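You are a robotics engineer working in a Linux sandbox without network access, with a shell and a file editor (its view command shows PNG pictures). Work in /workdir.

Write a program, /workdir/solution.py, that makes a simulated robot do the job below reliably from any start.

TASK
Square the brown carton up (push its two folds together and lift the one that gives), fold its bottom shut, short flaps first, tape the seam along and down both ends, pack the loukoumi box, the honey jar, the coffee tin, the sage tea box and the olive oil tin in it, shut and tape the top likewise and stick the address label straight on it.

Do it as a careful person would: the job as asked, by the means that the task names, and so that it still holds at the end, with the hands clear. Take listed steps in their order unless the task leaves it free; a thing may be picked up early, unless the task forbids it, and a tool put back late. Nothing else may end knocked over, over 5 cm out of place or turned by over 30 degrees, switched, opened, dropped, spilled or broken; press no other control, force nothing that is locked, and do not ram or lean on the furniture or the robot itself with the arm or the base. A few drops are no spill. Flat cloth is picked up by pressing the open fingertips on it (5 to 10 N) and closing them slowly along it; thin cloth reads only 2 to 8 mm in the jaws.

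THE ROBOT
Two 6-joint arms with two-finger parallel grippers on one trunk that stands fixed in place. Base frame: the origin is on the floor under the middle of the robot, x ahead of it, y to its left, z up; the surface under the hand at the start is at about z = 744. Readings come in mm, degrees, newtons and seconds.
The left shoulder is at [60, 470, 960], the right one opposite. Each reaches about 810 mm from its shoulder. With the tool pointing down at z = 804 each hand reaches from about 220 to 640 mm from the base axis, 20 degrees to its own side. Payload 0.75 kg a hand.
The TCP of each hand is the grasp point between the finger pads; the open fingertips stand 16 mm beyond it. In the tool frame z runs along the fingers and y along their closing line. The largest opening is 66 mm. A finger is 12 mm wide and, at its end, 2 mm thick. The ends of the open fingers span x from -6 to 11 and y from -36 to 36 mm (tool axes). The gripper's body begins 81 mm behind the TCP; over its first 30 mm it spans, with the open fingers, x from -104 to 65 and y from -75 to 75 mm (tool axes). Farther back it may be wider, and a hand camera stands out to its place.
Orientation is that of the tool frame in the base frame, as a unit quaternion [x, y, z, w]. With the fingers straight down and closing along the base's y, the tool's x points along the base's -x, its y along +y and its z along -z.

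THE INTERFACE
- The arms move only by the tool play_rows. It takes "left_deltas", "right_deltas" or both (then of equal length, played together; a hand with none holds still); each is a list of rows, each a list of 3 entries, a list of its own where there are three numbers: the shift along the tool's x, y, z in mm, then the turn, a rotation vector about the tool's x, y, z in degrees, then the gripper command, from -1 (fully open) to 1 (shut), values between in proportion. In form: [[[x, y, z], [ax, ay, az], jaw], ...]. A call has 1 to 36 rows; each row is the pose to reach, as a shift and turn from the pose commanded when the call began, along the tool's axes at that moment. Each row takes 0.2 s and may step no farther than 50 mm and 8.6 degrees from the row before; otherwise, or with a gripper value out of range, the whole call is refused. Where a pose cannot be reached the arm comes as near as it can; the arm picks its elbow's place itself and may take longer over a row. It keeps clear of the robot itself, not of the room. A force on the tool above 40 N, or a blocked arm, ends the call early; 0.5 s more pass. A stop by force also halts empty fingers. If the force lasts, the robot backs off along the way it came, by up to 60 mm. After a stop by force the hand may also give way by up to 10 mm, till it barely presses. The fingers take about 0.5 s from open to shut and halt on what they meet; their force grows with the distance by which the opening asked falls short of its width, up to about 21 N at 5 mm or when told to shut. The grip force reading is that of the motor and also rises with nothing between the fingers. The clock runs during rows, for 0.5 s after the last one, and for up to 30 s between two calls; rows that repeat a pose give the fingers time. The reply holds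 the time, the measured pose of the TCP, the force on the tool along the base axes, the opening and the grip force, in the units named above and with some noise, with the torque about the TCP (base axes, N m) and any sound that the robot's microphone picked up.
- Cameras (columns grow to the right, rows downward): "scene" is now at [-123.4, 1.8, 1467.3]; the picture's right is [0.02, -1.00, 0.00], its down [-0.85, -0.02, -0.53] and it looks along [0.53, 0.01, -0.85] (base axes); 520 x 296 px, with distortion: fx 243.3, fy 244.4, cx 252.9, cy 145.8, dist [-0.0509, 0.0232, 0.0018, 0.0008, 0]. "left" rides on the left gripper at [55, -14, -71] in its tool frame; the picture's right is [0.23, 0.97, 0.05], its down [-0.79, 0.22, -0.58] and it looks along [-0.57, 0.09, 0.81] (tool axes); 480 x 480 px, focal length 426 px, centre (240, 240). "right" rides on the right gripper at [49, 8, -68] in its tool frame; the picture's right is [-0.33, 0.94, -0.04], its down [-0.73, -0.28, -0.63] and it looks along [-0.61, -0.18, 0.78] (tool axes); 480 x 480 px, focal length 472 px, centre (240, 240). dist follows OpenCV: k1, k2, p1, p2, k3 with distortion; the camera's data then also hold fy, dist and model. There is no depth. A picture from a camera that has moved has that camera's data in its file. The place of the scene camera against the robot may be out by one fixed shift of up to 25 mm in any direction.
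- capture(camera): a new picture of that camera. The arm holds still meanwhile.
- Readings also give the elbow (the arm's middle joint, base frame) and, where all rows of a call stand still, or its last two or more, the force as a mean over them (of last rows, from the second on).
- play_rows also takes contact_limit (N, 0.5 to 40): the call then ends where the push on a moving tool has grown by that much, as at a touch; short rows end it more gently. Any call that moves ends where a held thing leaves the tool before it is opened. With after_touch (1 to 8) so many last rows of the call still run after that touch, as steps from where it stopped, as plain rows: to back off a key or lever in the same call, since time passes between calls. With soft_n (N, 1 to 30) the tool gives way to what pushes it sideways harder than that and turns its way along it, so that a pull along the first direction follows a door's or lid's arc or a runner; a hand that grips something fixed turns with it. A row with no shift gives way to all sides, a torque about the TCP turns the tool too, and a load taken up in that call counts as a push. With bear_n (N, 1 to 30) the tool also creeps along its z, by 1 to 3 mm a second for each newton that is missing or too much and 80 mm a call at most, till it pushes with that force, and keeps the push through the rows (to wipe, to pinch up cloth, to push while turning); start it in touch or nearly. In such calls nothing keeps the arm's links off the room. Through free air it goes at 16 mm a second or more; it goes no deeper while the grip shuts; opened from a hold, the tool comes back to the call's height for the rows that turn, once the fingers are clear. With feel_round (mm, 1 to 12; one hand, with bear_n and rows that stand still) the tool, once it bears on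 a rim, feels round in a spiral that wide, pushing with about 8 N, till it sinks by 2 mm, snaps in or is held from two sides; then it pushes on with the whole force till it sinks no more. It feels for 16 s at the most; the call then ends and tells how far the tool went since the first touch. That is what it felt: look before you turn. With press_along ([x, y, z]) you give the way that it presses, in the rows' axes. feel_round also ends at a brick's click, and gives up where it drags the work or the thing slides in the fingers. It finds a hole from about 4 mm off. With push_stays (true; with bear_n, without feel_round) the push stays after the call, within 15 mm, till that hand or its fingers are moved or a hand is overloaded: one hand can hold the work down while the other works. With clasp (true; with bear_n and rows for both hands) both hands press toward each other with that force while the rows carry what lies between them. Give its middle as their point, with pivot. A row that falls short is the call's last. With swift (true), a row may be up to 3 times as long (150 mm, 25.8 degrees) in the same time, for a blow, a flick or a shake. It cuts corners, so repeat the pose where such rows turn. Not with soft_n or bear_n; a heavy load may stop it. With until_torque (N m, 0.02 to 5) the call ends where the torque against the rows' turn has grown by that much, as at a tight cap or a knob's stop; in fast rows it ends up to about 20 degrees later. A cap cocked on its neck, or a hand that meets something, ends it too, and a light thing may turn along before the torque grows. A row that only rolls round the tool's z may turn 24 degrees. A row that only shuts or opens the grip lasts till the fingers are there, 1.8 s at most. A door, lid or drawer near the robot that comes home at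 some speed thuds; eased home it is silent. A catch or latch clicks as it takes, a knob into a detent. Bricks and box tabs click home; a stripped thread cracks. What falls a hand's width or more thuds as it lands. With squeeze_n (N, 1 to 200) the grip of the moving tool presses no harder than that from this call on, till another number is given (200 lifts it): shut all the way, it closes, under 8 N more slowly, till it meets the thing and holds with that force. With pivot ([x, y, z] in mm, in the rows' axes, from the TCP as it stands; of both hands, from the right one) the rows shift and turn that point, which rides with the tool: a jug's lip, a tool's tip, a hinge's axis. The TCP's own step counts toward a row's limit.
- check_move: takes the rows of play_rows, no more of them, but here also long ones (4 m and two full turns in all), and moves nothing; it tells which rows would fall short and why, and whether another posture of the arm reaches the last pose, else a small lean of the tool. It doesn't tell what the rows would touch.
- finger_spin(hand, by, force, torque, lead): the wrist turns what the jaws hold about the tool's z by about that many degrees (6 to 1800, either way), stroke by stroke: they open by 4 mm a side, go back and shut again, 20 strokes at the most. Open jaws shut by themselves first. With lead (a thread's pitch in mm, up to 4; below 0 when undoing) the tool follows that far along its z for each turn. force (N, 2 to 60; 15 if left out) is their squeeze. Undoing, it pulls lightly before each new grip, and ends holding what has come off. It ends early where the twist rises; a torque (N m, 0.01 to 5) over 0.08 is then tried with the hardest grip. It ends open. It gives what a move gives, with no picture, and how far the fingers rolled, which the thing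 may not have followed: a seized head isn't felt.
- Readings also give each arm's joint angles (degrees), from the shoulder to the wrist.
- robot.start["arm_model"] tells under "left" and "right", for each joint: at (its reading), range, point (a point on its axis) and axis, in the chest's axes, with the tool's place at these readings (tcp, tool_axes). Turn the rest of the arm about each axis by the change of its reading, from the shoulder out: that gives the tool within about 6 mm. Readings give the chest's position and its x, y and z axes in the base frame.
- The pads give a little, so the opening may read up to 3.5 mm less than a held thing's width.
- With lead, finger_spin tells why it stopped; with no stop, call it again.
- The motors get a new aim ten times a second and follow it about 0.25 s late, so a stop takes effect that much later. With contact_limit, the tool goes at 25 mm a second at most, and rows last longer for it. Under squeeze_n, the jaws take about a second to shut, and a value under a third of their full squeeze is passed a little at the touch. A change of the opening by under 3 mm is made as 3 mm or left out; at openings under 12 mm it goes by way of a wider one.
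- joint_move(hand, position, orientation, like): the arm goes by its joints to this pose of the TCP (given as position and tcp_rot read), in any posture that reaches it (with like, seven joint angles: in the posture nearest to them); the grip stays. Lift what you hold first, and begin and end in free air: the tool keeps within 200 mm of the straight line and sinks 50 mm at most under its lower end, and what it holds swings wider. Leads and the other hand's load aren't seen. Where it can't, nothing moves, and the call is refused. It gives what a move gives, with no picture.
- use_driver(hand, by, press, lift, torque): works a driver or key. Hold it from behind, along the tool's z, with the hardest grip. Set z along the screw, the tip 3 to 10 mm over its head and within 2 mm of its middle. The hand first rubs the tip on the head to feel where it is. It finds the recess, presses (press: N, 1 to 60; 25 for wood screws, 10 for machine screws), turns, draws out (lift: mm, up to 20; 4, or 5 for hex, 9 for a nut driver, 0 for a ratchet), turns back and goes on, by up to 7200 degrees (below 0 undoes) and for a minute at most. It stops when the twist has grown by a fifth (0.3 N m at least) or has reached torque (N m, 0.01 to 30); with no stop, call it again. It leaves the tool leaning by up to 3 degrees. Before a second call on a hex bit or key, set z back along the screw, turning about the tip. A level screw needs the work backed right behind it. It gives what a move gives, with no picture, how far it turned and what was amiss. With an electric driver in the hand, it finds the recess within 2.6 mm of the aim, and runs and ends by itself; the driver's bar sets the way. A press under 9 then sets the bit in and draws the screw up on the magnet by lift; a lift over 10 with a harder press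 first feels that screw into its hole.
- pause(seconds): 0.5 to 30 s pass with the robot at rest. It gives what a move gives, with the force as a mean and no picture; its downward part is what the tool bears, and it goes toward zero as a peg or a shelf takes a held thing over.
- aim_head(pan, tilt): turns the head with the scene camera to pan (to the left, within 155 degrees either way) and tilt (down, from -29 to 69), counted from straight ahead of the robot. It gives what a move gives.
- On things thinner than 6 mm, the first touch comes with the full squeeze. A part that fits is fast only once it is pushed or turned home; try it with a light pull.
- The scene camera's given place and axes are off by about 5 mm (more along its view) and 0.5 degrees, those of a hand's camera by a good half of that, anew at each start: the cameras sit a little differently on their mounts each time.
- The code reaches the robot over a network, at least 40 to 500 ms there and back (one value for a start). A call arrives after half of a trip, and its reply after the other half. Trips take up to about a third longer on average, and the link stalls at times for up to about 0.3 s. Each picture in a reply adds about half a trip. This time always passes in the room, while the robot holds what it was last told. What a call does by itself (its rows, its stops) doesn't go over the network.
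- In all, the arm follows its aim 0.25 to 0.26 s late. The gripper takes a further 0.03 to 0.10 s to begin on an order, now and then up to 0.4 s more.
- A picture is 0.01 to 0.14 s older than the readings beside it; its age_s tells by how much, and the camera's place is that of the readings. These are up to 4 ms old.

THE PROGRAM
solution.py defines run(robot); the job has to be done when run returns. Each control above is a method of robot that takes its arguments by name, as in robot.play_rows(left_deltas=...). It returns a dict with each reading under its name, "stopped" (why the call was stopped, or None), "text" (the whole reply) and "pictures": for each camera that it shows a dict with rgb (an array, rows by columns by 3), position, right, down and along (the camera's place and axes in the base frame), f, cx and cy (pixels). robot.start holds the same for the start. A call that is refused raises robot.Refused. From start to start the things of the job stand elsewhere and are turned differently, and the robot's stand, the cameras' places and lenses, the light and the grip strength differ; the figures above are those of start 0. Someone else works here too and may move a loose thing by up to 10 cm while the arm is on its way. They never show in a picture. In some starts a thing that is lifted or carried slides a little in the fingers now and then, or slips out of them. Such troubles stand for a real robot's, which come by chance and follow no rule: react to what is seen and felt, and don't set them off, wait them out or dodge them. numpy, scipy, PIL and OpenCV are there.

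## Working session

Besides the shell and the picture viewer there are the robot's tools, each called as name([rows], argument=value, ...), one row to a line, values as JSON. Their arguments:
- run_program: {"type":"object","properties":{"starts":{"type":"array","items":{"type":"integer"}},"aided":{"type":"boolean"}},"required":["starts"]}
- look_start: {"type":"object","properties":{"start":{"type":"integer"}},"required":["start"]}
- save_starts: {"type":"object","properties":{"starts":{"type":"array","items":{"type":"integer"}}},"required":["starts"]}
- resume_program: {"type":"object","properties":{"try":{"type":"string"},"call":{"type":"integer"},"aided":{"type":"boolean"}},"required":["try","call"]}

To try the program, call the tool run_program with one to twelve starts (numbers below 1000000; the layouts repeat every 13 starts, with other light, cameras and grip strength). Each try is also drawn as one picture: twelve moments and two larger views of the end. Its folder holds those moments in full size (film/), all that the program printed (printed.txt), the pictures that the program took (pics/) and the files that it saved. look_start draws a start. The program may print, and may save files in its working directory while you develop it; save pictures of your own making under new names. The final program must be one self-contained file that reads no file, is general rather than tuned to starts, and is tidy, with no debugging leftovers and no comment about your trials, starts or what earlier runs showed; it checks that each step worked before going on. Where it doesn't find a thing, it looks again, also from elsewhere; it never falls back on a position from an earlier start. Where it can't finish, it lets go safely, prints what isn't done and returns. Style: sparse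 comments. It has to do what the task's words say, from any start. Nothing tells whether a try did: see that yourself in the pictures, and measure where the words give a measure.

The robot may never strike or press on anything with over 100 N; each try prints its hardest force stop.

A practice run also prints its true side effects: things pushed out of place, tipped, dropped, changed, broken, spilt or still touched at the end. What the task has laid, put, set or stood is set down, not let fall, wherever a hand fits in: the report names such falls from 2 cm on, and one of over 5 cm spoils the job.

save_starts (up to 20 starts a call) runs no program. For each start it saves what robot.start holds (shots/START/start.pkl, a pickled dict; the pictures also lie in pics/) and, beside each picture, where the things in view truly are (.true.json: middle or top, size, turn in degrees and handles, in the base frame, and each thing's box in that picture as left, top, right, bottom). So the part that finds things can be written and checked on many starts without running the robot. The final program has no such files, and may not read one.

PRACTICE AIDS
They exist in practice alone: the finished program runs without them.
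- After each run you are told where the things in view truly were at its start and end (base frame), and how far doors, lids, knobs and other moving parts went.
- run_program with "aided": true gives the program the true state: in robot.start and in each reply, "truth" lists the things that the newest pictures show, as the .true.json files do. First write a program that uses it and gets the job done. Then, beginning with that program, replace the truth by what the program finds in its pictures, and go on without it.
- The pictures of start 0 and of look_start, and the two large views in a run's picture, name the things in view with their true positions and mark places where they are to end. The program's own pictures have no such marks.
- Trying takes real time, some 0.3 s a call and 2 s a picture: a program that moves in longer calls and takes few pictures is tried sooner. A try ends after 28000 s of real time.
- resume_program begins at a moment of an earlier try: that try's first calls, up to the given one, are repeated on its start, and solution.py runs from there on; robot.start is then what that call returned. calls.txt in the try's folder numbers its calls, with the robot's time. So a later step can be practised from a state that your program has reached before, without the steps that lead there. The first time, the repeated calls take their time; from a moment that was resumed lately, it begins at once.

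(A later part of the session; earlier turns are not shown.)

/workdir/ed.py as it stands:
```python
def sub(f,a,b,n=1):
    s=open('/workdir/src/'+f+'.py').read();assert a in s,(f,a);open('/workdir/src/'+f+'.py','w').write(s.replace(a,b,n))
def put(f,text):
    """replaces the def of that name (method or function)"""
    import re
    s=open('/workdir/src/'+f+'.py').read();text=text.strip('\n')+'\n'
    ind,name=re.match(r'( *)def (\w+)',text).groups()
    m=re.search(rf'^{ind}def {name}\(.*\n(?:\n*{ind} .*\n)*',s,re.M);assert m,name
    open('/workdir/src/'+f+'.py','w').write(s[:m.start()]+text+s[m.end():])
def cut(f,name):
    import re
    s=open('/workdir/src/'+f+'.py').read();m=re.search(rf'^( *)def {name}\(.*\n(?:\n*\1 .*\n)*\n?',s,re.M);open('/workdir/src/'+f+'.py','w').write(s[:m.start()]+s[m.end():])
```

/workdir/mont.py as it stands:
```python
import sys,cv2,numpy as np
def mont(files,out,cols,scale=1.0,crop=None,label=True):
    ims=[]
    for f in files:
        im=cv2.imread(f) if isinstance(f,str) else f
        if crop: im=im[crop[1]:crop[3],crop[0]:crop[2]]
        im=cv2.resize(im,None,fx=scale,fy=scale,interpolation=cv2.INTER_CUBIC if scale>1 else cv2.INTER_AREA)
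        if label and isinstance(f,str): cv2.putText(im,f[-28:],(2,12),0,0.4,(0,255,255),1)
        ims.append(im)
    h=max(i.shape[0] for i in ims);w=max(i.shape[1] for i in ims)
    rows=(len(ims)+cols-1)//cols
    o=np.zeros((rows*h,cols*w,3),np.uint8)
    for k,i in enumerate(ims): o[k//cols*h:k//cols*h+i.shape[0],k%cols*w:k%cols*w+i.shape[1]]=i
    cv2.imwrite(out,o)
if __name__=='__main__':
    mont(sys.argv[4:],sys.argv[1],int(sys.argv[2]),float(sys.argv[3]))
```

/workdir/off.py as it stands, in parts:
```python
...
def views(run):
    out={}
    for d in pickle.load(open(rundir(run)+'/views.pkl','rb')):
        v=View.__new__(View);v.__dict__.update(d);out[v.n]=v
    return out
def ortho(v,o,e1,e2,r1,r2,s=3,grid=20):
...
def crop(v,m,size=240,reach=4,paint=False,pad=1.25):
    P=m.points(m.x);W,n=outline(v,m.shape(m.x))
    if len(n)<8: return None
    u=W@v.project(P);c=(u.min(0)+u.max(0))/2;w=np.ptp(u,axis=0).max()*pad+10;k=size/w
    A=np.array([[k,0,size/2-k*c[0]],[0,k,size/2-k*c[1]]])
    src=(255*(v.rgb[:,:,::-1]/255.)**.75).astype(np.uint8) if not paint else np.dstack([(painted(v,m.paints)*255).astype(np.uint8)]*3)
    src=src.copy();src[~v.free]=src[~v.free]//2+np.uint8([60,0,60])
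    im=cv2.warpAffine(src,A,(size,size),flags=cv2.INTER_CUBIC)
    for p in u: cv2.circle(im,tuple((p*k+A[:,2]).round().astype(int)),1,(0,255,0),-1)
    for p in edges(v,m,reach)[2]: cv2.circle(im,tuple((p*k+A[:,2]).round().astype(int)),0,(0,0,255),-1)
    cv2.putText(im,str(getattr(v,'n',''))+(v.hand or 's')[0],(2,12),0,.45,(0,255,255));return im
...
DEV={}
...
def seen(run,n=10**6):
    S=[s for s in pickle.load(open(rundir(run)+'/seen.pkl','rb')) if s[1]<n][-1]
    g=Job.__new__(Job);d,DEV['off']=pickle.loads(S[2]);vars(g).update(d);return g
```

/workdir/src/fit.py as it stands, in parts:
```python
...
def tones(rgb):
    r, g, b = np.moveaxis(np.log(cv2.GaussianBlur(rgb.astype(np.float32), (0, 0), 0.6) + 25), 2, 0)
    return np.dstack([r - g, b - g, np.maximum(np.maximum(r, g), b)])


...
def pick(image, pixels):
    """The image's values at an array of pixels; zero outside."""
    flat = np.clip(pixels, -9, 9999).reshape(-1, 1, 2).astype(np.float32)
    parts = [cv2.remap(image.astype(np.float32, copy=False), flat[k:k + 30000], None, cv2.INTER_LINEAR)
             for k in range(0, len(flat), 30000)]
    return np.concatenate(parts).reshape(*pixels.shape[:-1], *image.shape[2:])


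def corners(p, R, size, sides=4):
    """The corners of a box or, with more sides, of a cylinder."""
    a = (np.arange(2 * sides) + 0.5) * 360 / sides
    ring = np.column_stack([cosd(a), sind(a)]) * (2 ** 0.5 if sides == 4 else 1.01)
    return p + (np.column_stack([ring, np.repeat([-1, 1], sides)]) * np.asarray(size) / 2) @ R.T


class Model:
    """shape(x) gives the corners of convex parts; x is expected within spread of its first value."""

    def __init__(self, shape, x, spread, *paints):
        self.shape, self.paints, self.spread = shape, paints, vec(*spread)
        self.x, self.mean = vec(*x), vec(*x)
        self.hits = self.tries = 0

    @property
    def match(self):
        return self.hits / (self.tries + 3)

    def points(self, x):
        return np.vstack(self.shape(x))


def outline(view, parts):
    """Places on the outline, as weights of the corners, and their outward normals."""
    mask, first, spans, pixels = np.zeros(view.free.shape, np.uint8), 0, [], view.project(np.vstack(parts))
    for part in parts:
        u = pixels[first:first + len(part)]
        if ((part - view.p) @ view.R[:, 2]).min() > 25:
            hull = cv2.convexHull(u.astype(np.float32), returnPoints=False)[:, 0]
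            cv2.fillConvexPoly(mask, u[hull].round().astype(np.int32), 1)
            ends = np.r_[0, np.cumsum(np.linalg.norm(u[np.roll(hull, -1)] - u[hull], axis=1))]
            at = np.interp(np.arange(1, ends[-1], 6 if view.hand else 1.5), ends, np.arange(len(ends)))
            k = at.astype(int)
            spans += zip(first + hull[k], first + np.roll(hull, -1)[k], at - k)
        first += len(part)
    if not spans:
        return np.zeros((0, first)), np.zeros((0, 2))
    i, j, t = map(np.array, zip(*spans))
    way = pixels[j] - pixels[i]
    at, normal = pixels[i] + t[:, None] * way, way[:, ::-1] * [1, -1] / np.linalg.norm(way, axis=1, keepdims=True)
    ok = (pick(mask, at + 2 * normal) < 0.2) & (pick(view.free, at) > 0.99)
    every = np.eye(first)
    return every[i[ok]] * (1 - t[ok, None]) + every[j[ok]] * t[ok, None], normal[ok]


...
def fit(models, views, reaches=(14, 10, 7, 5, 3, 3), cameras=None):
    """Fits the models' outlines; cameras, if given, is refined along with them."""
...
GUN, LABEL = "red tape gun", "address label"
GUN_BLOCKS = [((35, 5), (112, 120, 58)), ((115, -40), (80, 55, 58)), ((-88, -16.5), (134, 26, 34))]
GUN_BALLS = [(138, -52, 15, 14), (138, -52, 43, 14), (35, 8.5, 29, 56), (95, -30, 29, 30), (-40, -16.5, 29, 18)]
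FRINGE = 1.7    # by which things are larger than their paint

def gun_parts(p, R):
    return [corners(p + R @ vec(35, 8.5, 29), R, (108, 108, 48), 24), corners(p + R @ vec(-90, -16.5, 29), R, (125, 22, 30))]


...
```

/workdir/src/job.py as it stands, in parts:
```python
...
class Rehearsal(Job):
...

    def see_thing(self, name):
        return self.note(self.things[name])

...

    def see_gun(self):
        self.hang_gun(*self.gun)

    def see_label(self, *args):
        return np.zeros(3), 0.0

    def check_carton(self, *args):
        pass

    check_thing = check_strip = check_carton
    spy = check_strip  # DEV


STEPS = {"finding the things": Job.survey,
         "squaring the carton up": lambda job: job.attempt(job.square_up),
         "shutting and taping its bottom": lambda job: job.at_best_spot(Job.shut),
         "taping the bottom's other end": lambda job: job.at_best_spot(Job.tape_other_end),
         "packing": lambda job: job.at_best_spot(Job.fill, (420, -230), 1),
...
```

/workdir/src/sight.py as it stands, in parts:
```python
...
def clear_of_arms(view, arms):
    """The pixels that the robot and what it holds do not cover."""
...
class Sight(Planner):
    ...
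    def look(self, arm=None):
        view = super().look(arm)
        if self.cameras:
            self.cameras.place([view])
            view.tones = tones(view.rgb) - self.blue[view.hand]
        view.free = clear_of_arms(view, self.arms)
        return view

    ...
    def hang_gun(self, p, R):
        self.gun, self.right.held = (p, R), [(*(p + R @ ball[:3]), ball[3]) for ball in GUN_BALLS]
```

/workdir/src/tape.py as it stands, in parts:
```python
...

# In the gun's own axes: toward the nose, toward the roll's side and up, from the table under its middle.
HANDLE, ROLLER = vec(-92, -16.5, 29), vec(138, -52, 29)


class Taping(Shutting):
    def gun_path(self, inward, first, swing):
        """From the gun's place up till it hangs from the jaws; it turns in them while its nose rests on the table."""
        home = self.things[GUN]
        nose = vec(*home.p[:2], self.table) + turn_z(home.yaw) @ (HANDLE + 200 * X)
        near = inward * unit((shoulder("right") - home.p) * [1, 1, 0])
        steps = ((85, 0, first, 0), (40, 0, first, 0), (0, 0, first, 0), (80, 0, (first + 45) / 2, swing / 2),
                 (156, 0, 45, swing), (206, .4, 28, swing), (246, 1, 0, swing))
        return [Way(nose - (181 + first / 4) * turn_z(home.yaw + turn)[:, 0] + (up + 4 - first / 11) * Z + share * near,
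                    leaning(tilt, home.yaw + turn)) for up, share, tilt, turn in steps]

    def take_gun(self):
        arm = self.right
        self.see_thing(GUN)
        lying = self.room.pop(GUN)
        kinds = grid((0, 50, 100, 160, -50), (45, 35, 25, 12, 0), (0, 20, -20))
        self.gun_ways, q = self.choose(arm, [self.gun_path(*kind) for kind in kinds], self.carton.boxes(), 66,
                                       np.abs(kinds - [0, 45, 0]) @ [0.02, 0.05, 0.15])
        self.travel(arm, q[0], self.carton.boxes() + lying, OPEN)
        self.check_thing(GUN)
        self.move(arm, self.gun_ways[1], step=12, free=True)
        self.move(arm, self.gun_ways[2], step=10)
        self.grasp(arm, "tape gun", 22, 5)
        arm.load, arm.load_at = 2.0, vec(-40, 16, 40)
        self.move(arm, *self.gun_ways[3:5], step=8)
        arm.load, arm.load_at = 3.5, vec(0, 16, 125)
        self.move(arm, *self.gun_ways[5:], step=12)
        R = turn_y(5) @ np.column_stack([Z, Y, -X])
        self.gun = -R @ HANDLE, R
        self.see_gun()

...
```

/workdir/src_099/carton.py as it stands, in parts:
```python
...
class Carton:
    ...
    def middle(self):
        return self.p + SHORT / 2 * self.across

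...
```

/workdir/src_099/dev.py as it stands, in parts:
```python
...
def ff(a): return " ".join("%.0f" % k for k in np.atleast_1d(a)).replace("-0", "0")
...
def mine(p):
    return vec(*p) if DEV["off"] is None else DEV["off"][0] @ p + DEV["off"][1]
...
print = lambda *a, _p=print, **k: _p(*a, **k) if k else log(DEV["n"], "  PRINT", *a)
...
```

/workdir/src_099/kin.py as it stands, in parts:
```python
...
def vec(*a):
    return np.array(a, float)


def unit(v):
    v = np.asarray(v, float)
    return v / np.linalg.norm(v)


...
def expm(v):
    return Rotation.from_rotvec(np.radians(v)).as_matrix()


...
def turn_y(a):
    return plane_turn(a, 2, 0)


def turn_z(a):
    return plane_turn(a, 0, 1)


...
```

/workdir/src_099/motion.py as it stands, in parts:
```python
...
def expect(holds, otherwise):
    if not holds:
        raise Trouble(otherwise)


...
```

View /workdir/v/a.png

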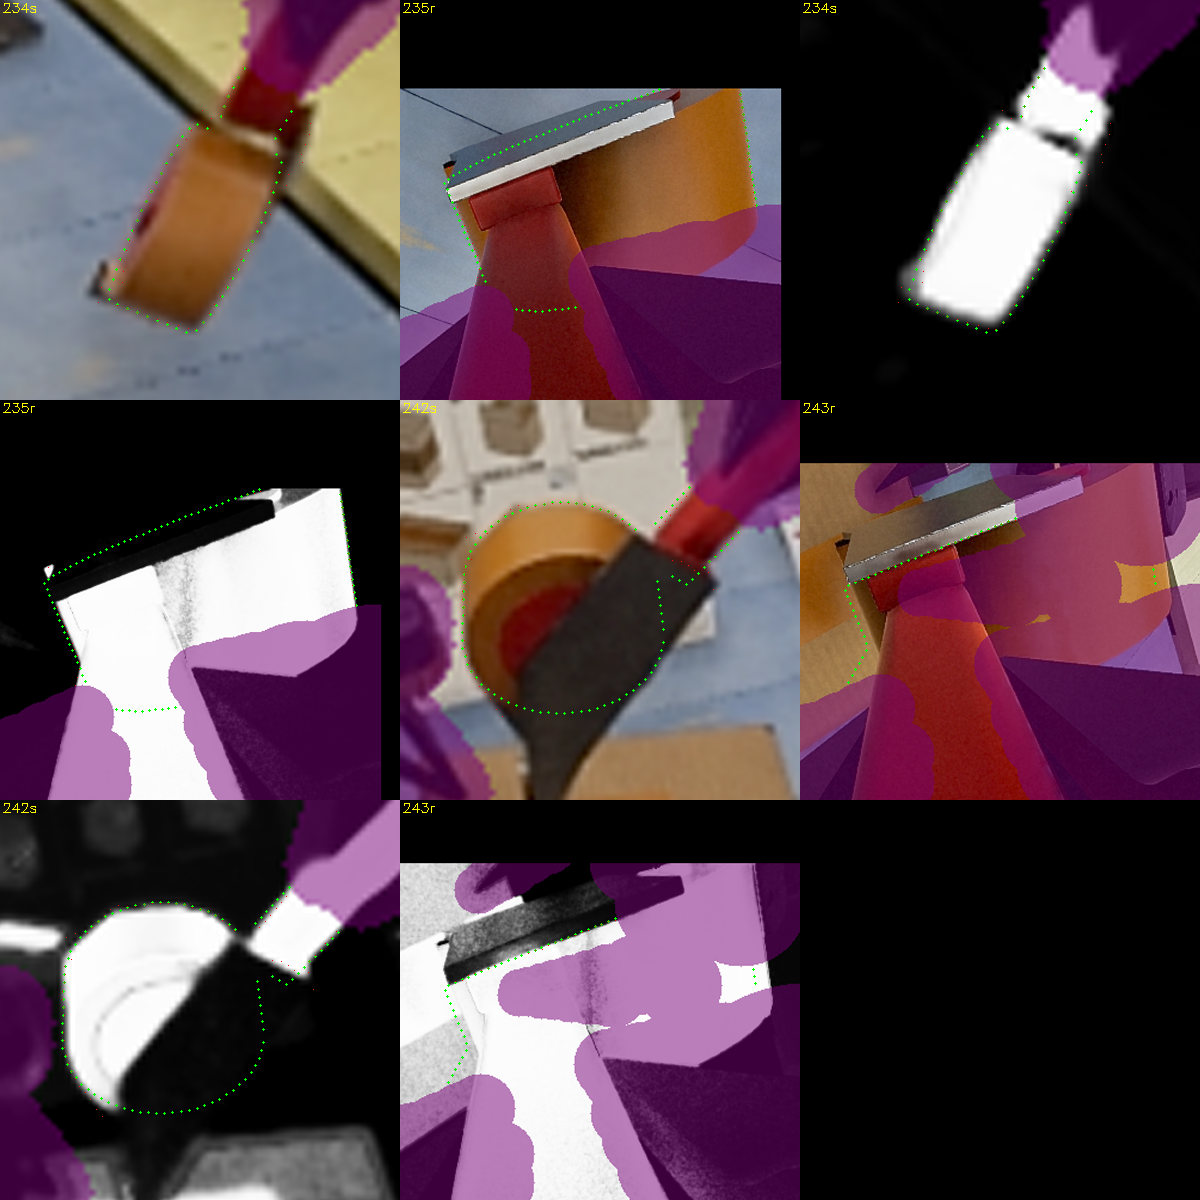

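```bash
cd /workdir && cat > t2.py <<'E'
from off import *
out=[]
for d in sorted(glob.glob('runs/09[7-9]_*')+glob.glob('runs/101_*')):
    run=d[5:].replace('_start',':');V=views(run);S=pickle.load(open(d+'/seen.pkl','rb'));k=0
    for s in S:
        if s[0]=='see_thing': k=0
        if s[0]!='see_gun': continue
        st,DEV['off']=pickle.loads(s[2]);vs=[]
        for n in range(s[1]+1,s[1]+4):
            if n not in V: break
            vs.append(V[n])
            if V[n].hand=='right': break
        t=vs[-1].truth.get(GUN);k+=1
        if not t or st['right'].width>30: continue
        for v in vs: v.truth=None
        out.append(dict(run=run,n=vs[-1].n,k=k,views=vs,blue=st['blue'],arms=st['arms'],gun=st['gun'],carton=st['carton'],c=mine(t['centre']),h=mine(t['handles'][0])))
pickle.dump(out,open('cal/guns.pkl','wb'));print(len(out))
ims=[];done=set()
for o in out:
    if o['k']==2 and o['run'] not in done: done.add(o['run']);im=(255*(o['views'][-1].rgb[:,:,::-1]/255.)**.7).astype(np.uint8);cv2.putText(im,o['run'],(3,470),0,1,(0,255,255),2);ims.append(im)
mont(ims[-15:],'v/a.png',5,0.62)
E
python3 t2.py; sed -n 1,60p src/calib.py
```

```text
141


# ---------------------------------------------------------------- calibration

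# Joint zeros, shoulder shift, bending of three joints, camera shift and camera turn.
SPREAD = vec(1, .5, .6, 2.5, 1.5, 3, 2.5, 2.5, 2, .15, .25, .25, 2, 2, 3, .25, .25, .25)


def joint_error(trim, weight):
    return trim[:6] + np.r_[0, 0, trim[9:12], 0] * weight


class View:
    """A picture and the pose of its camera."""

    def __init__(self, picture, arm=None):
        self.rgb = np.ascontiguousarray(picture["rgb"], np.uint8)
        self.focal = vec(picture["f"], picture.get("fy", picture["f"]))
        self.centre = vec(picture["cx"], picture["cy"]) - 0.5
        self.dist = picture.get("dist")
        self.p = vec(*picture["position"])
        self.R = Rotation.from_matrix(np.column_stack([picture[k] for k in ("right", "down", "along")])).as_matrix()
        self.free = np.ones(self.rgb.shape[:2], bool)
        self.hand, self.told = arm and arm.name, (self.p, self.R)
        self.tones, self.maps = None, {}
        if arm:
            self.q, self.weight = arm.q.copy(), own_weight(arm.name, arm.q)
            _, _, p, R = chain(arm.name, arm.q)
            self.mount = arm.mount
            gap = np.r_[self.p - self.R @ self.mount[1].T @ self.mount[0] - p, logm(self.R @ self.mount[1].T @ R.T)]
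            self.q += joint_step(arm.name, arm.q, gap)
            self.place(arm.trim)

    def place(self, trim):
        if not self.hand:
            self.p, self.R = self.told[0] + trim[:3], expm(trim[3:]) @ self.told[1]
            return self
        _, _, p, R = chain(self.hand, self.q + joint_error(trim, self.weight))
        self.p = p + trim[6:9] + R @ (self.mount[0] + trim[12:15])
        self.R = R @ expm(trim[15:18]) @ self.mount[1]
        return self

    def project(self, points):
        q = (np.atleast_2d(points) - self.p) @ self.R
        u = q[:, :2] / np.maximum(q[:, 2:], 1.0)
        if self.dist is not None:
            k1, k2, p1, p2 = self.dist[:4]
            a, b = np.clip(u, -2, 2).T
            r = a * a + b * b
            k = 1 + k1 * r + k2 * r * r
            u = np.column_stack([a * k + 2 * p1 * a * b + p2 * (r + 2 * a * a),
                                 b * k + 2 * p2 * a * b + p1 * (r + 2 * b * b)])
        return u * self.focal + self.centre

    def rays(self, pixels):
        u = (np.atleast_2d(pixels) - self.centre) / self.focal
        if self.dist is not None:
            u = cv2.undistortPoints(u[:, None], np.eye(3), np.asarray(self.dist, float))[:, 0]
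        return np.column_stack([u, np.ones(len(u))]) @ self.R.T
```

View /workdir/v/a.png

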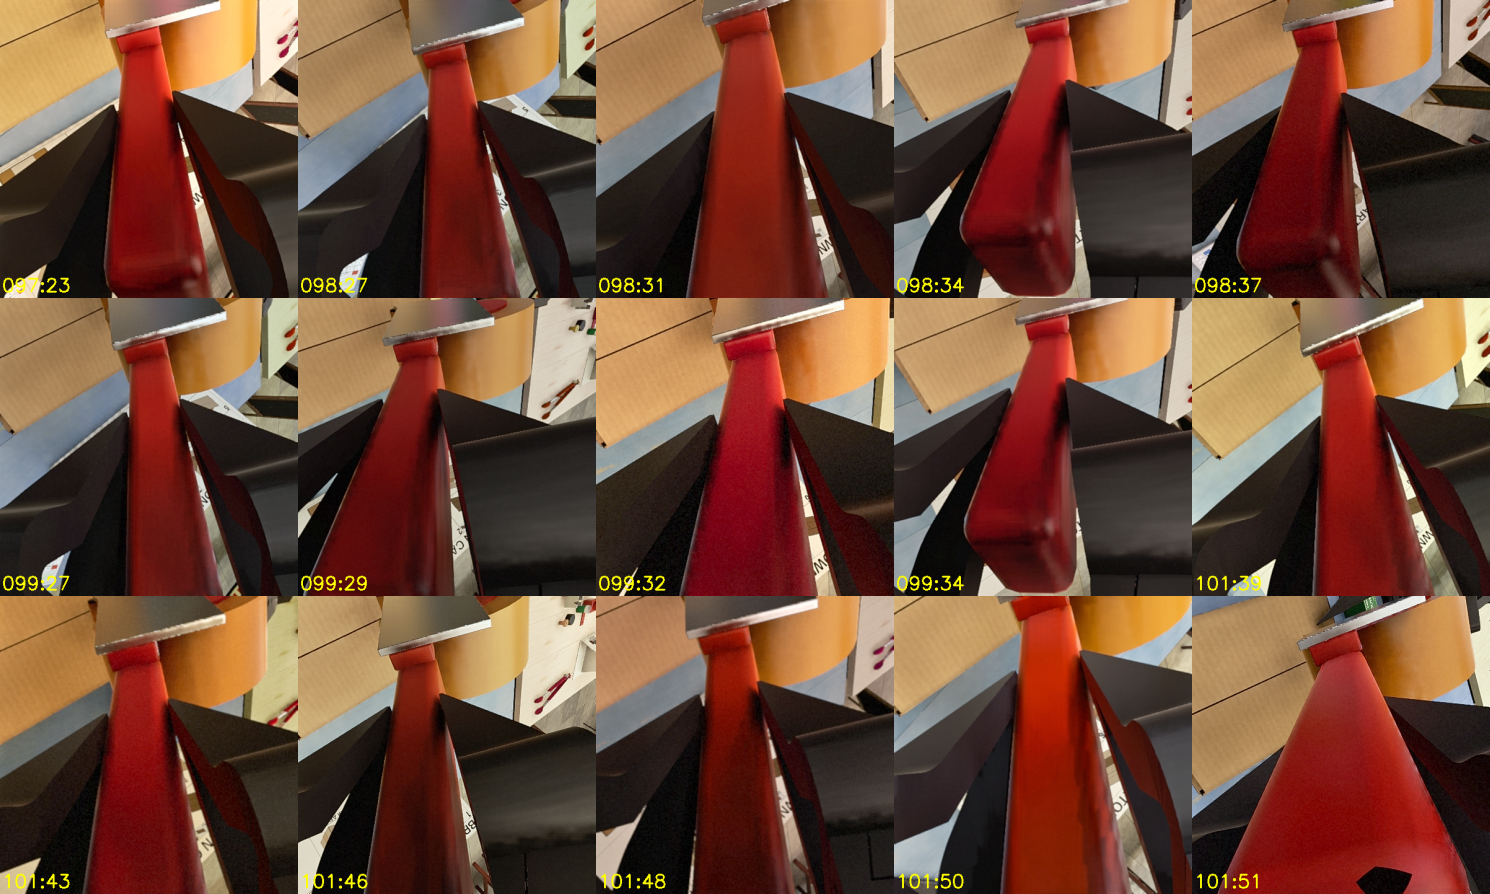

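```bash
cd /workdir && cat > t2.py <<'E'
from off import *
G=pickle.load(open('cal/guns.pkl','rb'));last=None
for o in G:
    R=o['arms'][1];c,h=R.R.T@(o['c']-R.p),R.R.T@(o['h']-R.p);u=unit(c-h)
    if o['run']!=last: print();print(o['run'],ff(R.mount[0]),end=' ');k=0
    last=o['run'];k+=1
    if k<7: print(f"| {h[0]:.0f} {h[2]:.0f} a{np.degrees(np.arcsin(u[0])):.0f}",end=' ')
E
python3 t2.py
```

```text
097:13 49 10 -71 | -6 -0 a4 | -6 1 a4 | -4 2 a3 | -6 2 a3 
097:20 49 12 -70 | -8 12 a2 | -9 11 a2 | -9 9 a4 | -10 8 a4 
097:22 51 10 -71 | -10 9 a5 | -12 3 a4 | -9 7 a4 | -11 2 a4 
097:23 53 8 -73 | -10 12 a2 | -10 12 a2 | -9 13 a1 | -10 13 a1 | -9 13 a2 | -9 15 a1 
098:27 55 9 -72 | -11 4 a4 | -9 3 a4 | -9 16 a1 | -8 12 a1 | -11 16 a1 | -10 14 a0 
098:31 54 15 -70 | -5 5 a2 | -3 9 a2 | -4 -1 a3 | -2 3 a3 | -6 8 a3 | -3 11 a2 
098:34 52 19 -73 | -9 11 a0 | -8 14 a-0 | -9 11 a0 | -8 14 a-0 
098:37 52 16 -73 | -3 13 a2 | -3 12 a2 | -11 10 a5 | -11 10 a4 
099:27 55 9 -72 | -11 4 a6 | -8 1 a6 | -10 15 a3 | -10 11 a3 | -10 16 a-0 | -9 13 a-1 
099:29 44 17 -69 | -8 2 a1 | -6 5 a1 | -5 3 a-1 | -4 6 a-1 | -4 1 a0 | -2 4 a-0 
099:32 50 13 -69 | -11 13 a1 | -11 10 a2 | -10 7 a2 | -11 5 a3 | -11 17 a-1 
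099:34 52 19 -73 | -9 12 a1 | -9 14 a1 | -9 14 a1 | -8 16 a0 | -8 15 a0 | -8 16 a0 
101:39 52 13 -71 | -7 -7 a4 | -6 -6 a4 | -8 -9 a5 | -7 -8 a5 | -9 -6 a5 | -10 -1 a5 
101:43 49 12 -73 | -8 -4 a2 | -6 -4 a2 | -9 -3 a4 | -8 -4 a3 | -8 -5 a3 | -7 -6 a3 
101:46 49 18 -70 | -12 -4 a6 | -11 -6 a6 | -13 -4 a8 | -13 -5 a8 | -11 -2 a6 | -12 -3 a6 
101:48 51 16 -74 | -13 2 a10 | -15 -3 a10 | -13 2 a12 | -16 -4 a12 | -12 1 a10 | -15 -4 a10 
101:50 47 12 -69 | -9 -1 a6 | -9 -2 a6 | -10 -1 a8 | -8 -1 a8 | -10 2 a8 | -9 0 a8 
101:51 49 11 -68 | 6 -9 a-6 | 8 -4 a-7 | -0 -11 a-5 | 2 -0 a-4 | -1 -6 a-1 | 3 0 a-3 
```

```bash
cd /workdir && cat > t2.py <<'E'
from off import *
G=pickle.load(open('cal/guns.pkl','rb'));ims=[]
def pose(o):
    R=o['arms'][1];u=unit(o['c']-o['h']);z=unit(np.cross(u,R.R[:,1]));M=np.column_stack([u,np.cross(z,u),z])@turn_z(-np.degrees(np.arctan2(16.5,96)))
    return o['h']-M@vec(-96,-16.5,29),M
for run,k in (('101:43',1),('099:27',1),('101:43',2),('099:27',2)):
    o=[o for o in G if o['run']==run and o['k']==k][0];p,M=pose(o)
    if k==2: ims.append(ortho(o['views'][0],p+2*M[:,2],M[:,0],M[:,1],(-80,170),(-80,80),3))
    else: ims.append(ortho(o['views'][-1],p+4*M[:,2],M[:,0],M[:,1],(-80,170),(-80,80),3))
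mont(ims,'v/a.png',2,1)
E
python3 t2.py
```

```text
(no output)
```

View /workdir/v/a.png

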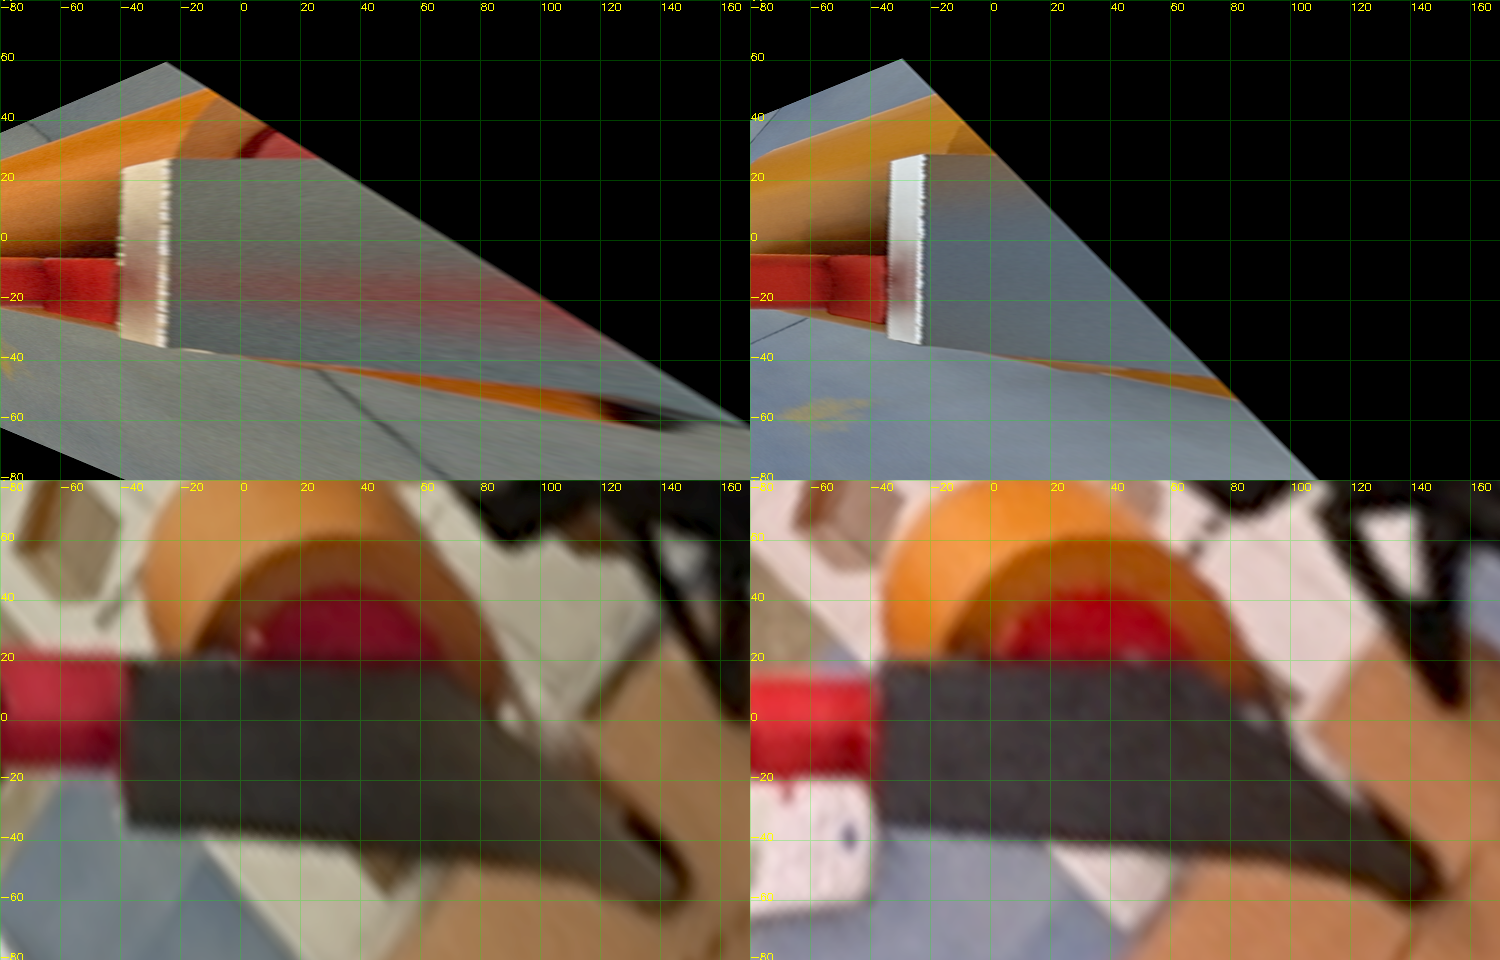

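```bash
cd /workdir && cat > t.py <<'E'
from ed import *
sub('fit','''    """shape(x) gives the corners of convex parts; x is expected within spread of its first value."""

''','''    """shape(x) gives the corners of convex parts; x is expected within spread of its first value."""

    covered = False    # whether the last part is unpainted and in front of the others

''')
sub('fit','def outline(view, parts):','def outline(view, parts, covered=False):')
sub('fit','''            hull = cv2.convexHull(u.astype(np.float32), returnPoints=False)[:, 0]
            cv2.fillConvexPoly(mask, u[hull].round().astype(np.int32), 1)
''','''            cover = covered and part is parts[-1]
            hull = cv2.convexHull(u.astype(np.float32), clockwise=cover, returnPoints=False)[:, 0]
            cv2.fillConvexPoly(mask, u[hull].round().astype(np.int32), 1 - cover)
''')
sub('fit','''(pick(view.free, at) > 0.99)
''','''(pick(view.free, at) > 0.99) & (pick(mask, at - 2 * normal) >= 0.8 * covered)
''')
sub('fit','outline(view, parts)\n','outline(view, parts, model.covered)\n')
E
python3 t.py; sed -i 's/W,n=outline(v,m.shape(m.x))/W,n=outline(v,m.shape(m.x),m.covered)/' off.py
cat > t2.py <<'E'
from off import *
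G=pickle.load(open('cal/guns.pkl','rb'))
PL=np.array([(x,y,z) for x,y in ((-37,-35),(-37,22),(62,20),(147,-47),(142,-60)) for z in (0,4)],float)
def true(o):
    R=o['arms'][1];c,h=R.R.T@(o['c']-R.p),R.R.T@(o['h']-R.p);u=unit((c-h)*[1,0,1]);M=np.column_stack([u,Y,np.cross(u,Y)])
    return h-M@vec(-96,-16.5,29)+M@ROLLER
def est(o,mode,spread=(3,5,5,1)):
    arm=o['arms'][1];R=turn_y(3)@np.column_stack([Z,Y,-X]);p=-R@HANDLE+vec(-8,0,5)
    def hang(x):
        turn=expm(vec(x[3],x[2],0));return turn@p+vec(x[0],0,x[1]),turn@R
    def shape(x):
        p,R=hang(x);p,R=arm.p+arm.R@p,arm.R@R;return gun_parts(p,R)+[p+PL@R.T]
    m=Model(shape,[0,0,0,0],spread,"orange","red");m.covered=True;arm.held=[];vs=[]
    for v in o['views']:
        if v.hand=='left': continue
        if v.tones is None: v.tones=tones(v.rgb)-o['blue'][v.hand];v.maps={}
        v.free=clear_of_arms(v,[arm] if v.hand else o['arms'])
        if (v.hand or 's')[0] in mode: vs.append(v)
    fit([m],vs,(20,14,10,7,5,3,2));p,R=hang(m.x*[1,1,1,0]);return p+R@ROLLER,m,vs
if __name__=='__main__':
    E={}
    for o in G:
        E.setdefault(o['run'],[]).append([o['k']]+[x for mode in ('r','s','rs') for x in (est(o,mode)[0]-true(o))[[0,2]]])
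    for r,e in E.items():
        e=np.array(e);print(r,*[f"{'r s rs'.split()[j]} "+' '.join('%+3.0f±%.0f'%(e[e[:,0]==k,1+2*j].mean(),e[e[:,0]==k,1+2*j].std()) for k in (1,2))+' z%+3.0f |'%e[:,2+2*j].mean() for j in range(3)])
    e=np.vstack(list(E.values()))
    for k in (1,2): print(np.sqrt((e[e[:,0]==k]**2).mean(0)),np.abs(e[e[:,0]==k]).max(0))
E
python3 t2.py
```

```text
097:13 r  +2±2  +2±1 z +1 | s  -0±1  +3±0 z +1 | rs  +1±1  +4±0 z +1 |
097:20 r  -0±2  +3±2 z -4 | s  +3±1  +3±0 z -3 | rs  +3±1  +2±0 z -3 |
097:22 r  -4±0  -5±3 z -0 | s  -1±1  +9±1 z -4 | rs  -1±0  +7±0 z -3 |
097:23 r  +1±1  +1±1 z +1 | s +11±3  +3±2 z -1 | rs  +1±1  +1±0 z +2 |
098:27 r  +1±2  +4±4 z -4 | s  +1±2  +6±2 z -2 | rs  -1±2  +3±2 z -1 |
098:31 r  +3±1  +4±3 z -1 | s  +5±1  +3±2 z +1 | rs  +5±1  +0±1 z +1 |
098:34 r  +4±0  +8±2 z -3 | s  +5±0  +4±0 z -3 | rs  +4±0  +5±1 z -2 |
098:37 r  -0±2  +2±6 z -3 | s  +8±2  +7±0 z -4 | rs  +1±2  +2±1 z -2 |
099:27 r  +3±5  +3±5 z -3 | s  +5±6  +6±5 z -2 | rs  +3±5  +5±3 z -1 |
099:29 r  +9±2 +10±2 z -2 | s +12±4  +1±1 z -2 | rs +12±4  +0±0 z -2 |
099:32 r  +6±3  +4±1 z -4 | s  +6±1  +5±1 z -4 | rs  +3±1  +2±2 z -2 |
099:34 r  +3±1  +9±4 z -5 | s  +6±2  +3±1 z -4 | rs  +4±1  +3±1 z -2 |
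101:39 r  -2±1  -4±1 z +3 | s  +3±1  +4±1 z +2 | rs  +3±1  +4±1 z +0 |
101:43 r  -3±2  +1±4 z +4 | s  +3±1  +3±2 z -1 | rs  +3±0  -0±4 z +0 |
101:46 r  -2±1 -13±6 z +1 | s  +8±1  +1±2 z -2 | rs  +8±0  +1±1 z -3 |
101:48 r  -9±1 -14±2 z +3 | s  -0±1  +4±2 z -3 | rs  -1±1  +0±1 z -3 |
101:50 r  -6±1  -7±2 z +3 | s  +3±3 +11±2 z -4 | rs  +2±3 +11±1 z -4 |
101:51 r +26±7 +22±6 z +4 | s +23±8  +3±2 z +2 | rs +21±8  +3±2 z +2 |
[ 1.  12.7  3.3 12.3  3.8 11.   3.1] [ 1.  42.8  6.8 32.8  9.1 30.7  6.1]
[ 2.  12.3  5.4  5.   2.4  4.4  2.2] [ 2.  38.9 13.4 15.5  7.1 12.5  6.9]
```

```bash
cd /workdir && cat > t3.py <<'E'
from t2 import *
ims=[]
for run,k in (('101:50',2),('097:22',2),('101:51',2),('101:48',2)):
    o=[o for o in G if o['run']==run and o['k']==k][1];r,m,vs=est(o,'rs');print(r-true(o),m.x,m.match)
    ims+=[crop(v,m,360) for v in vs]
mont(ims,'v/a.png',4,1)
E
python3 t3.py
```

```text
[12.5  2.7 -6.9] [ 6.7 -8.9  6.2 -0. ] 0.5962732919254659
[ 7.5  3.  -0.6] [-0.9  0.1  2.6 -1. ] 0.5307262569832403
[-0.2 -2.7 -0.4] [ 7.9 -1.1 -6.7 -0. ] 0.7727272727272727
[ 2.   3.8 -0. ] [-5.  -6.6  8.9 -0.4] 0.7766990291262136
```

View /workdir/v/a.png

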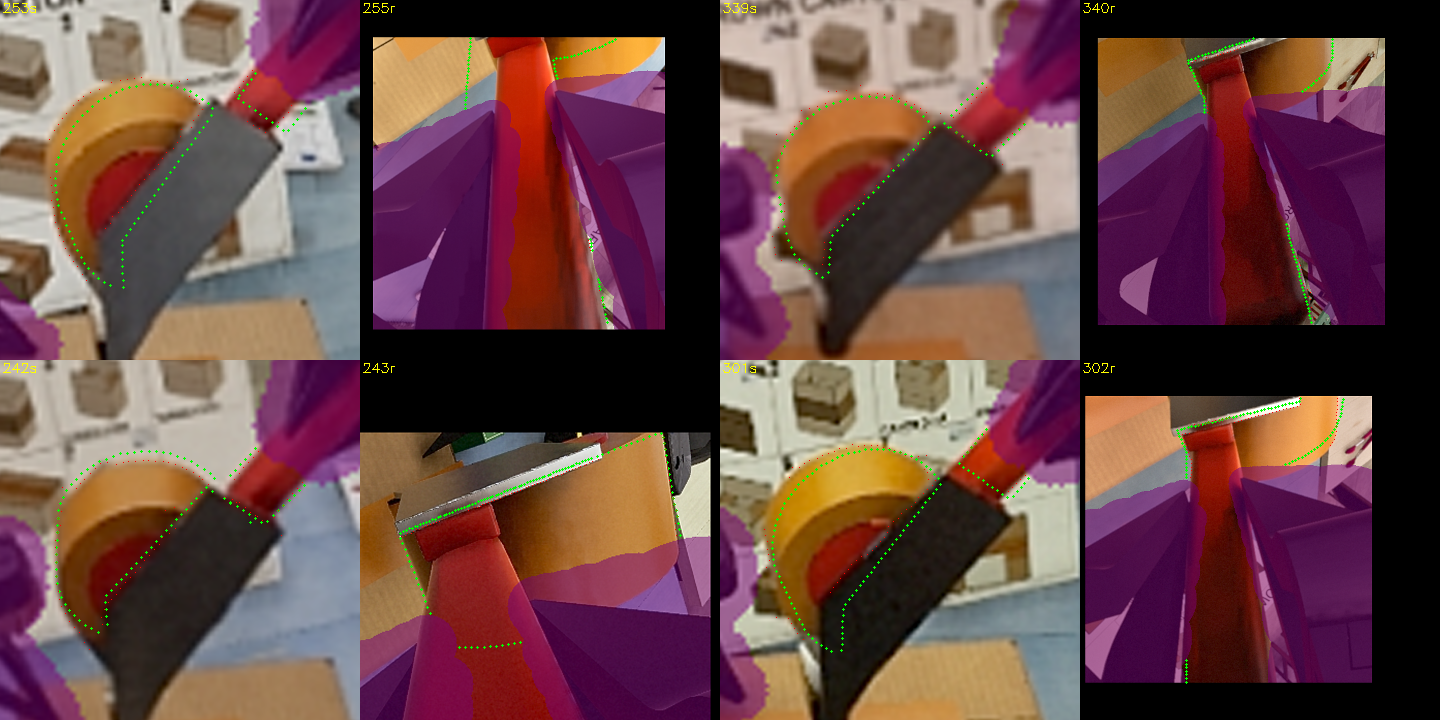

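```bash
cd /workdir && sed -i 's/p,R=hang(m.x\*\[1,1,1,0\]);return p+R@ROLLER/a,b=hang(m.x*[1,1,1,0]);return a+b@ROLLER/' t2.py && python3 t3.py
```

```text
[12.5  2.7 -6.9] [ 6.7 -8.9  6.2 -0. ] 0.5962732919254659
[ 7.5  3.  -0.6] [-0.9  0.1  2.6 -1. ] 0.5307262569832403
[-0.2 -2.7 -0.4] [ 7.9 -1.1 -6.7 -0. ] 0.7727272727272727
[ 2.   3.8 -0. ] [-5.  -6.6  8.9 -0.4] 0.7766990291262136
```

View /workdir/v/a.png

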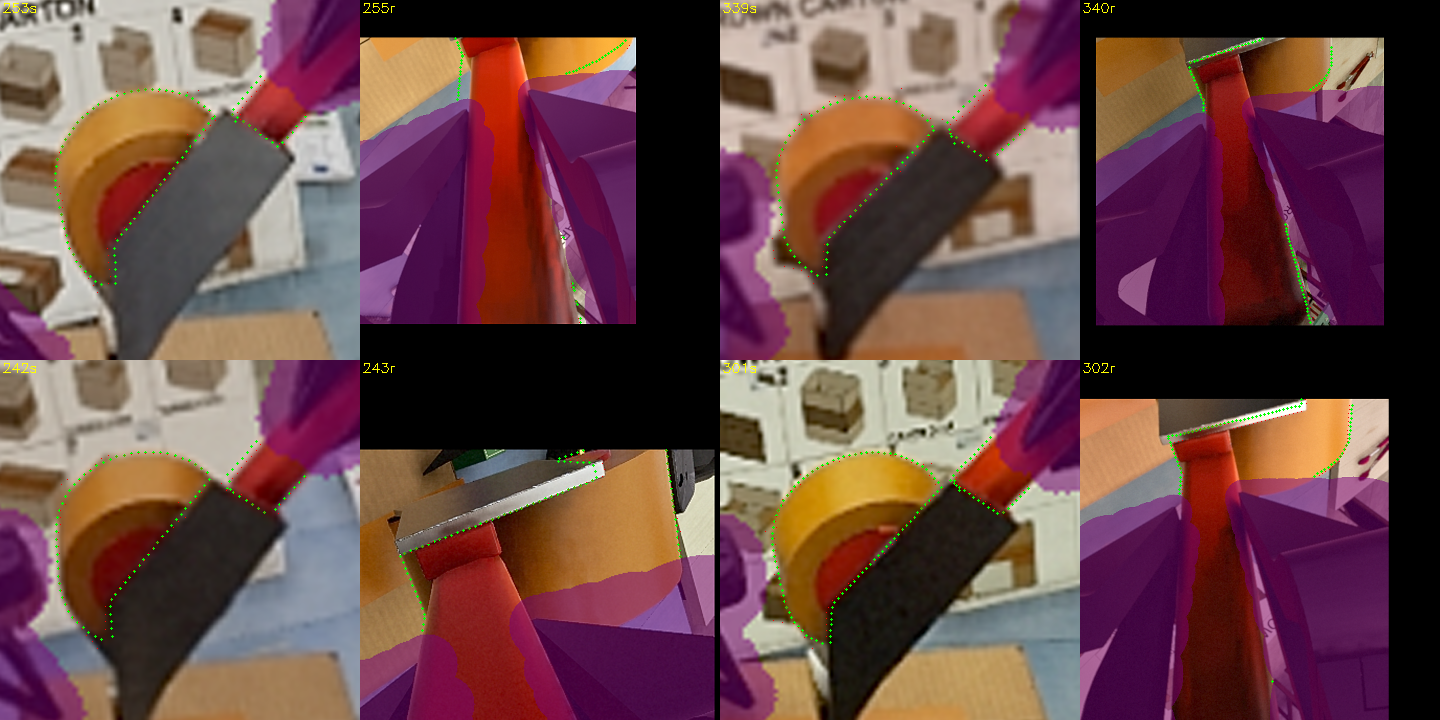

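```bash
cd /workdir && cat > t3.py <<'E'
from t2 import *
import t2
for hw,ht,rw,sp in ((22,30,48,(3,5,5,1)),(19,26,48,(3,5,5,1)),(20,28,48,(2,5,5,1)),(19,26,50,(3,5,5,1)),(21,24,48,(3,5,5,2))):
    t2.gun_parts=lambda p,R:[corners(p + R @ vec(35, 8.5, 29), R, (108, 108, rw), 24), corners(p + R @ vec(-90, -16.5, 29), R, (125, hw, ht))]
    E={}
    for o in G:
        if o['k']==2: E.setdefault(o['run'],[]).append((est(o,'rs',sp)[0]-true(o))[0])
    e=np.concatenate(list(E.values()));print(hw,ht,rw,sp,ff([np.mean(v) for v in E.values()]),'%.1f %.1f %.0f %.0f'%(e.mean(),e.std(),e.min(),e.max()))
E
python3 t3.py
```

```text
22 30 48 (3, 5, 5, 1) 4 2 7 1 3 0 5 2 5 0 2 3 4 0 1 0 11 3 3.0 3.2 -4 12
19 26 48 (3, 5, 5, 1) 3 1 6 -1 3 0 3 1 5 0 2 0 3 -1 0 -1 11 3 2.2 3.3 -4 12
20 28 48 (2, 5, 5, 1) 4 1 6 -1 3 1 4 2 5 0 2 2 4 0 0 -1 10 6 3.0 3.5 -4 11
19 26 50 (3, 5, 5, 1) 4 0 7 0 3 0 3 2 5 0 2 2 4 0 0 0 11 4 2.8 3.2 -3 12
21 24 48 (3, 5, 5, 2) 4 2 6 0 3 0 4 1 4 0 2 1 3 -1 0 -1 11 3 2.4 3.3 -4 13
```

```bash
cd /workdir && cat > t.py <<'E'
from ed import *
put('sight','''
    def see_gun(self):
        """How the gun hangs in the jaws, but for its droop, which goes when the roller bears."""
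        arm = self.right

        def shape(x):
            p, R = hanging(*x)
            p, R = arm.p + arm.R @ p, arm.R @ R
            return gun_parts(p, R) + [p + GUN_PLATE @ R.T]

        model, arm.held = Model(shape, USUAL_HANG, [3, 5, 5, 1], "orange", "red"), []
        model.covered, views = True, [self.look(), self.look(arm)]
        views[1].free = clear_of_arms(views[1], [arm])
        fit([model], views, (26, 20, 14, 10, 7, 5, 3, 2))
        self.hang_gun(*hanging(*model.x[:3]))
        expect(model.match > 0.15 and 15 < arm.width < 30, "the tape gun is not in the hand as expected")
''')
sub('fit','''GUN_BLOCKS =''','''# In the gun's own axes: toward the nose, toward the roll's side and up, from the table under its middle.
HANDLE, ROLLER = vec(-92, -16.5, 29), vec(138, -52, 29)
GUN_PLATE = vec(*[(*at, z) for at in ((-37, -35), (-37, 22), (62, 20), (147, -47), (142, -60)) for z in (0, 4)])
GUN_BLOCKS =''')
sub('fit','''FRINGE =''','''USUAL_HANG = (-5, 2, 4, 0)
FRINGE =''')
sub('fit','(125, 22, 30))]\n','''(125, 20, 27))]


def hanging(across, along, swing, droop=0):
    """The gun's origin and axes in those of the tool that holds it."""
    R = expm(vec(droop, swing, 0)) @ np.column_stack([Z, Y, -X])
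    return vec(across, 0, along) - R @ HANDLE, R
''')
sub('tape','''# In the gun's own axes: toward the nose, toward the roll's side and up, from the table under its middle.
HANDLE, ROLLER = vec(-92, -16.5, 29), vec(138, -52, 29)


''','')
sub('tape','''        R = turn_y(5) @ np.column_stack([Z, Y, -X])
        self.gun = -R @ HANDLE, R
''','')
sub('tape','(181 + first / 4)','(182 + 0.4 * first)')
sub('tape','(up + 4 - first / 11)','(up + 8 - first / 11)')
sub('tape','[0, 45, 0]) @ [0.02, 0.05, 0.15]','[0, 30, 0]) @ [0.02, 0.07, 0.15]')
sub('job','self.hang_gun(*self.gun)','self.hang_gun(*hanging(*USUAL_HANG))')
E
python3 t.py; for s in 39 46 51; do grep -E "^   in|TROUBLE pack" runs/101_start$s/log.txt; done; n=$(grep "== .* pack sage" runs/101_start39/log.txt | awk '{print $2}'); Q=1 ./lr 101:39 $((n+14)) $((n+34)) 150
```

```text
294   TROUBLE pack the arm was stopped in row 5 (right hand): the held thing left the tool
   in
   in lou(67 16) y71 t0 z5
   in lou(67 16) y71 t0 z5 hon(-74 -42) y71 t0 z5
   in lou(67 16) y71 t0 z5 cof(2 -46) y85 t0 z1
   in lou(78 9) y76 t0 z5 sag(19 16) y82 t5 z1
   in lou(78 9) y77 t0 z5 sag(19 16) y83 t5 z1 oli(-57 35) y-57 t0 z4
   in lou(75 17) y74 t0 z5
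   in lou(74 17) y74 t0 z5 hon(-72 -39) y-56 t0 z5
   in lou(74 17) y74 t0 z5 cof(6 -41) y69 t0 z1
   in lou(78 15) y77 t0 z5 sag(18 23) y85 t5 z1
   in lou(78 15) y77 t0 z5 sag(18 23) y85 t5 z1 oli(-57 35) y-54 t0 z5
   in
   in lou(73 20) y72 t0 z5
   in lou(73 20) y72 t0 z5 hon(-72 -34) y-29 t0 z5
   in lou(73 20) y73 t0 z5 cof(10 -45) y-50 t0 z1
547   TROUBLE pack the sage tea box does not go down
   in
   in lou(79 14) y75 t0 z5 hon(-72 -34) y-29 t0 z5
   in lou(79 14) y76 t0 z5 sag(21 34) y90 t6 z1
   in lou(79 14) y76 t0 z5 sag(21 34) y90 t6 z1 oli(-56 34) y-57 t0 z5
400 l p [330 479 1039] e [-0.1 -0.6 -0.8] q [-2 -16 112 0 87 1] F [9 0 3] w 65.8
 T 401 sage tea box 365 0 782 0.87/60 err 1 1 0 tilt 0
 chose r 1 of 4 score -2.7 gap 10.6 tilt 27 toward 3 [32 26 109 -32 24 56]
402 r p [362 2 885] e [-2.7 1.8 -0.1] q [50 34 78 27 53 -65] F [-7 -8 0] w 65.9
 dbg still 91 179 0 0 0
404 r p [364 1 846] e [-1.5 0.8 0.5] q [50 37 80 29 48 -69] F [1 2 4] w 65.9
 conf 405 -1 0 0 0.95/94 true -1 -1 0
406 r p [364 0 809] e [-0 -0 -1.5] q [50 41 81 30 44 -71] F [-0 -2 3] w 65.9
407 r p [364 0 807] e [-0.2 0.1 -3.5] q [50 42 81 31 44 -72] F [-3 -4 2] w 40.8
408 r p [490 -255 1014] e [0.5 0.3 -0.8] q [32 9 92 -15 57 33] F [-8 -5 -4] w 40.8
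409 r p [490 -254 893] e [0.3 1.3 2.3] q [32 17 106 -22 36 42] F [1 2 4] w 40.8
410 r p [490 -255 815] e [0.6 0.4 -0.4] q [32 26 109 -31 24 53] F [1 2 2] w 41.0
411 r p [490 -256 815] e [1.2 -0.6 -0.2] q [32 26 109 -32 24 54] F [-1 -1 3] w 55.0
412 r p [490 -257 1013] e [0.7 -2.5 -1.4] q [32 8 93 -15 56 33] F [1 1 -5] w 55.0
 in lou(78 9) y76 t0 z5 sag(19 16) y82 t5 z1
 C 414 (452 -232 799) y-87 t0 o91 H[-1 1 1 3] 0.93/316 err (-3 1 -1) y-0.3 o0 H[1 1 1 3]
== 414 pack olive oil tin 1148s
 T 415 olive oil tin 675 141 785 0.92/48 err 0 0 0 tilt 0
== 415 bring_near 1149s
 chose r 0 of 1 score -0.4 gap 140.2 tilt 0 toward -180 [-2 -17 112 0 85 -2]
416 r p [333 -480 1041] e [3.2 -0.4 0.9] q [-2 -17 111 0 85 -4] F [8 0 2] w 55.0
 chose l 7 of 62 score -20.5 gap 13.6 tilt 56 toward -120 [40 51 77 67 63 -119]
417 l p [672 139 887] e [-2.9 -2.6 1.8] q [19 54 54 58 42 -74] F [-16 6 3] w 60.8
 dbg still 92 330 0 0 0
419 l p [674 141 843] e [-1 -0.9 -2.7] q [19 58 54 62 40 -79] F [-0 1 4] w 60.8
 conf 420 2 -3 0 0.86/90 true 0 0 0
```

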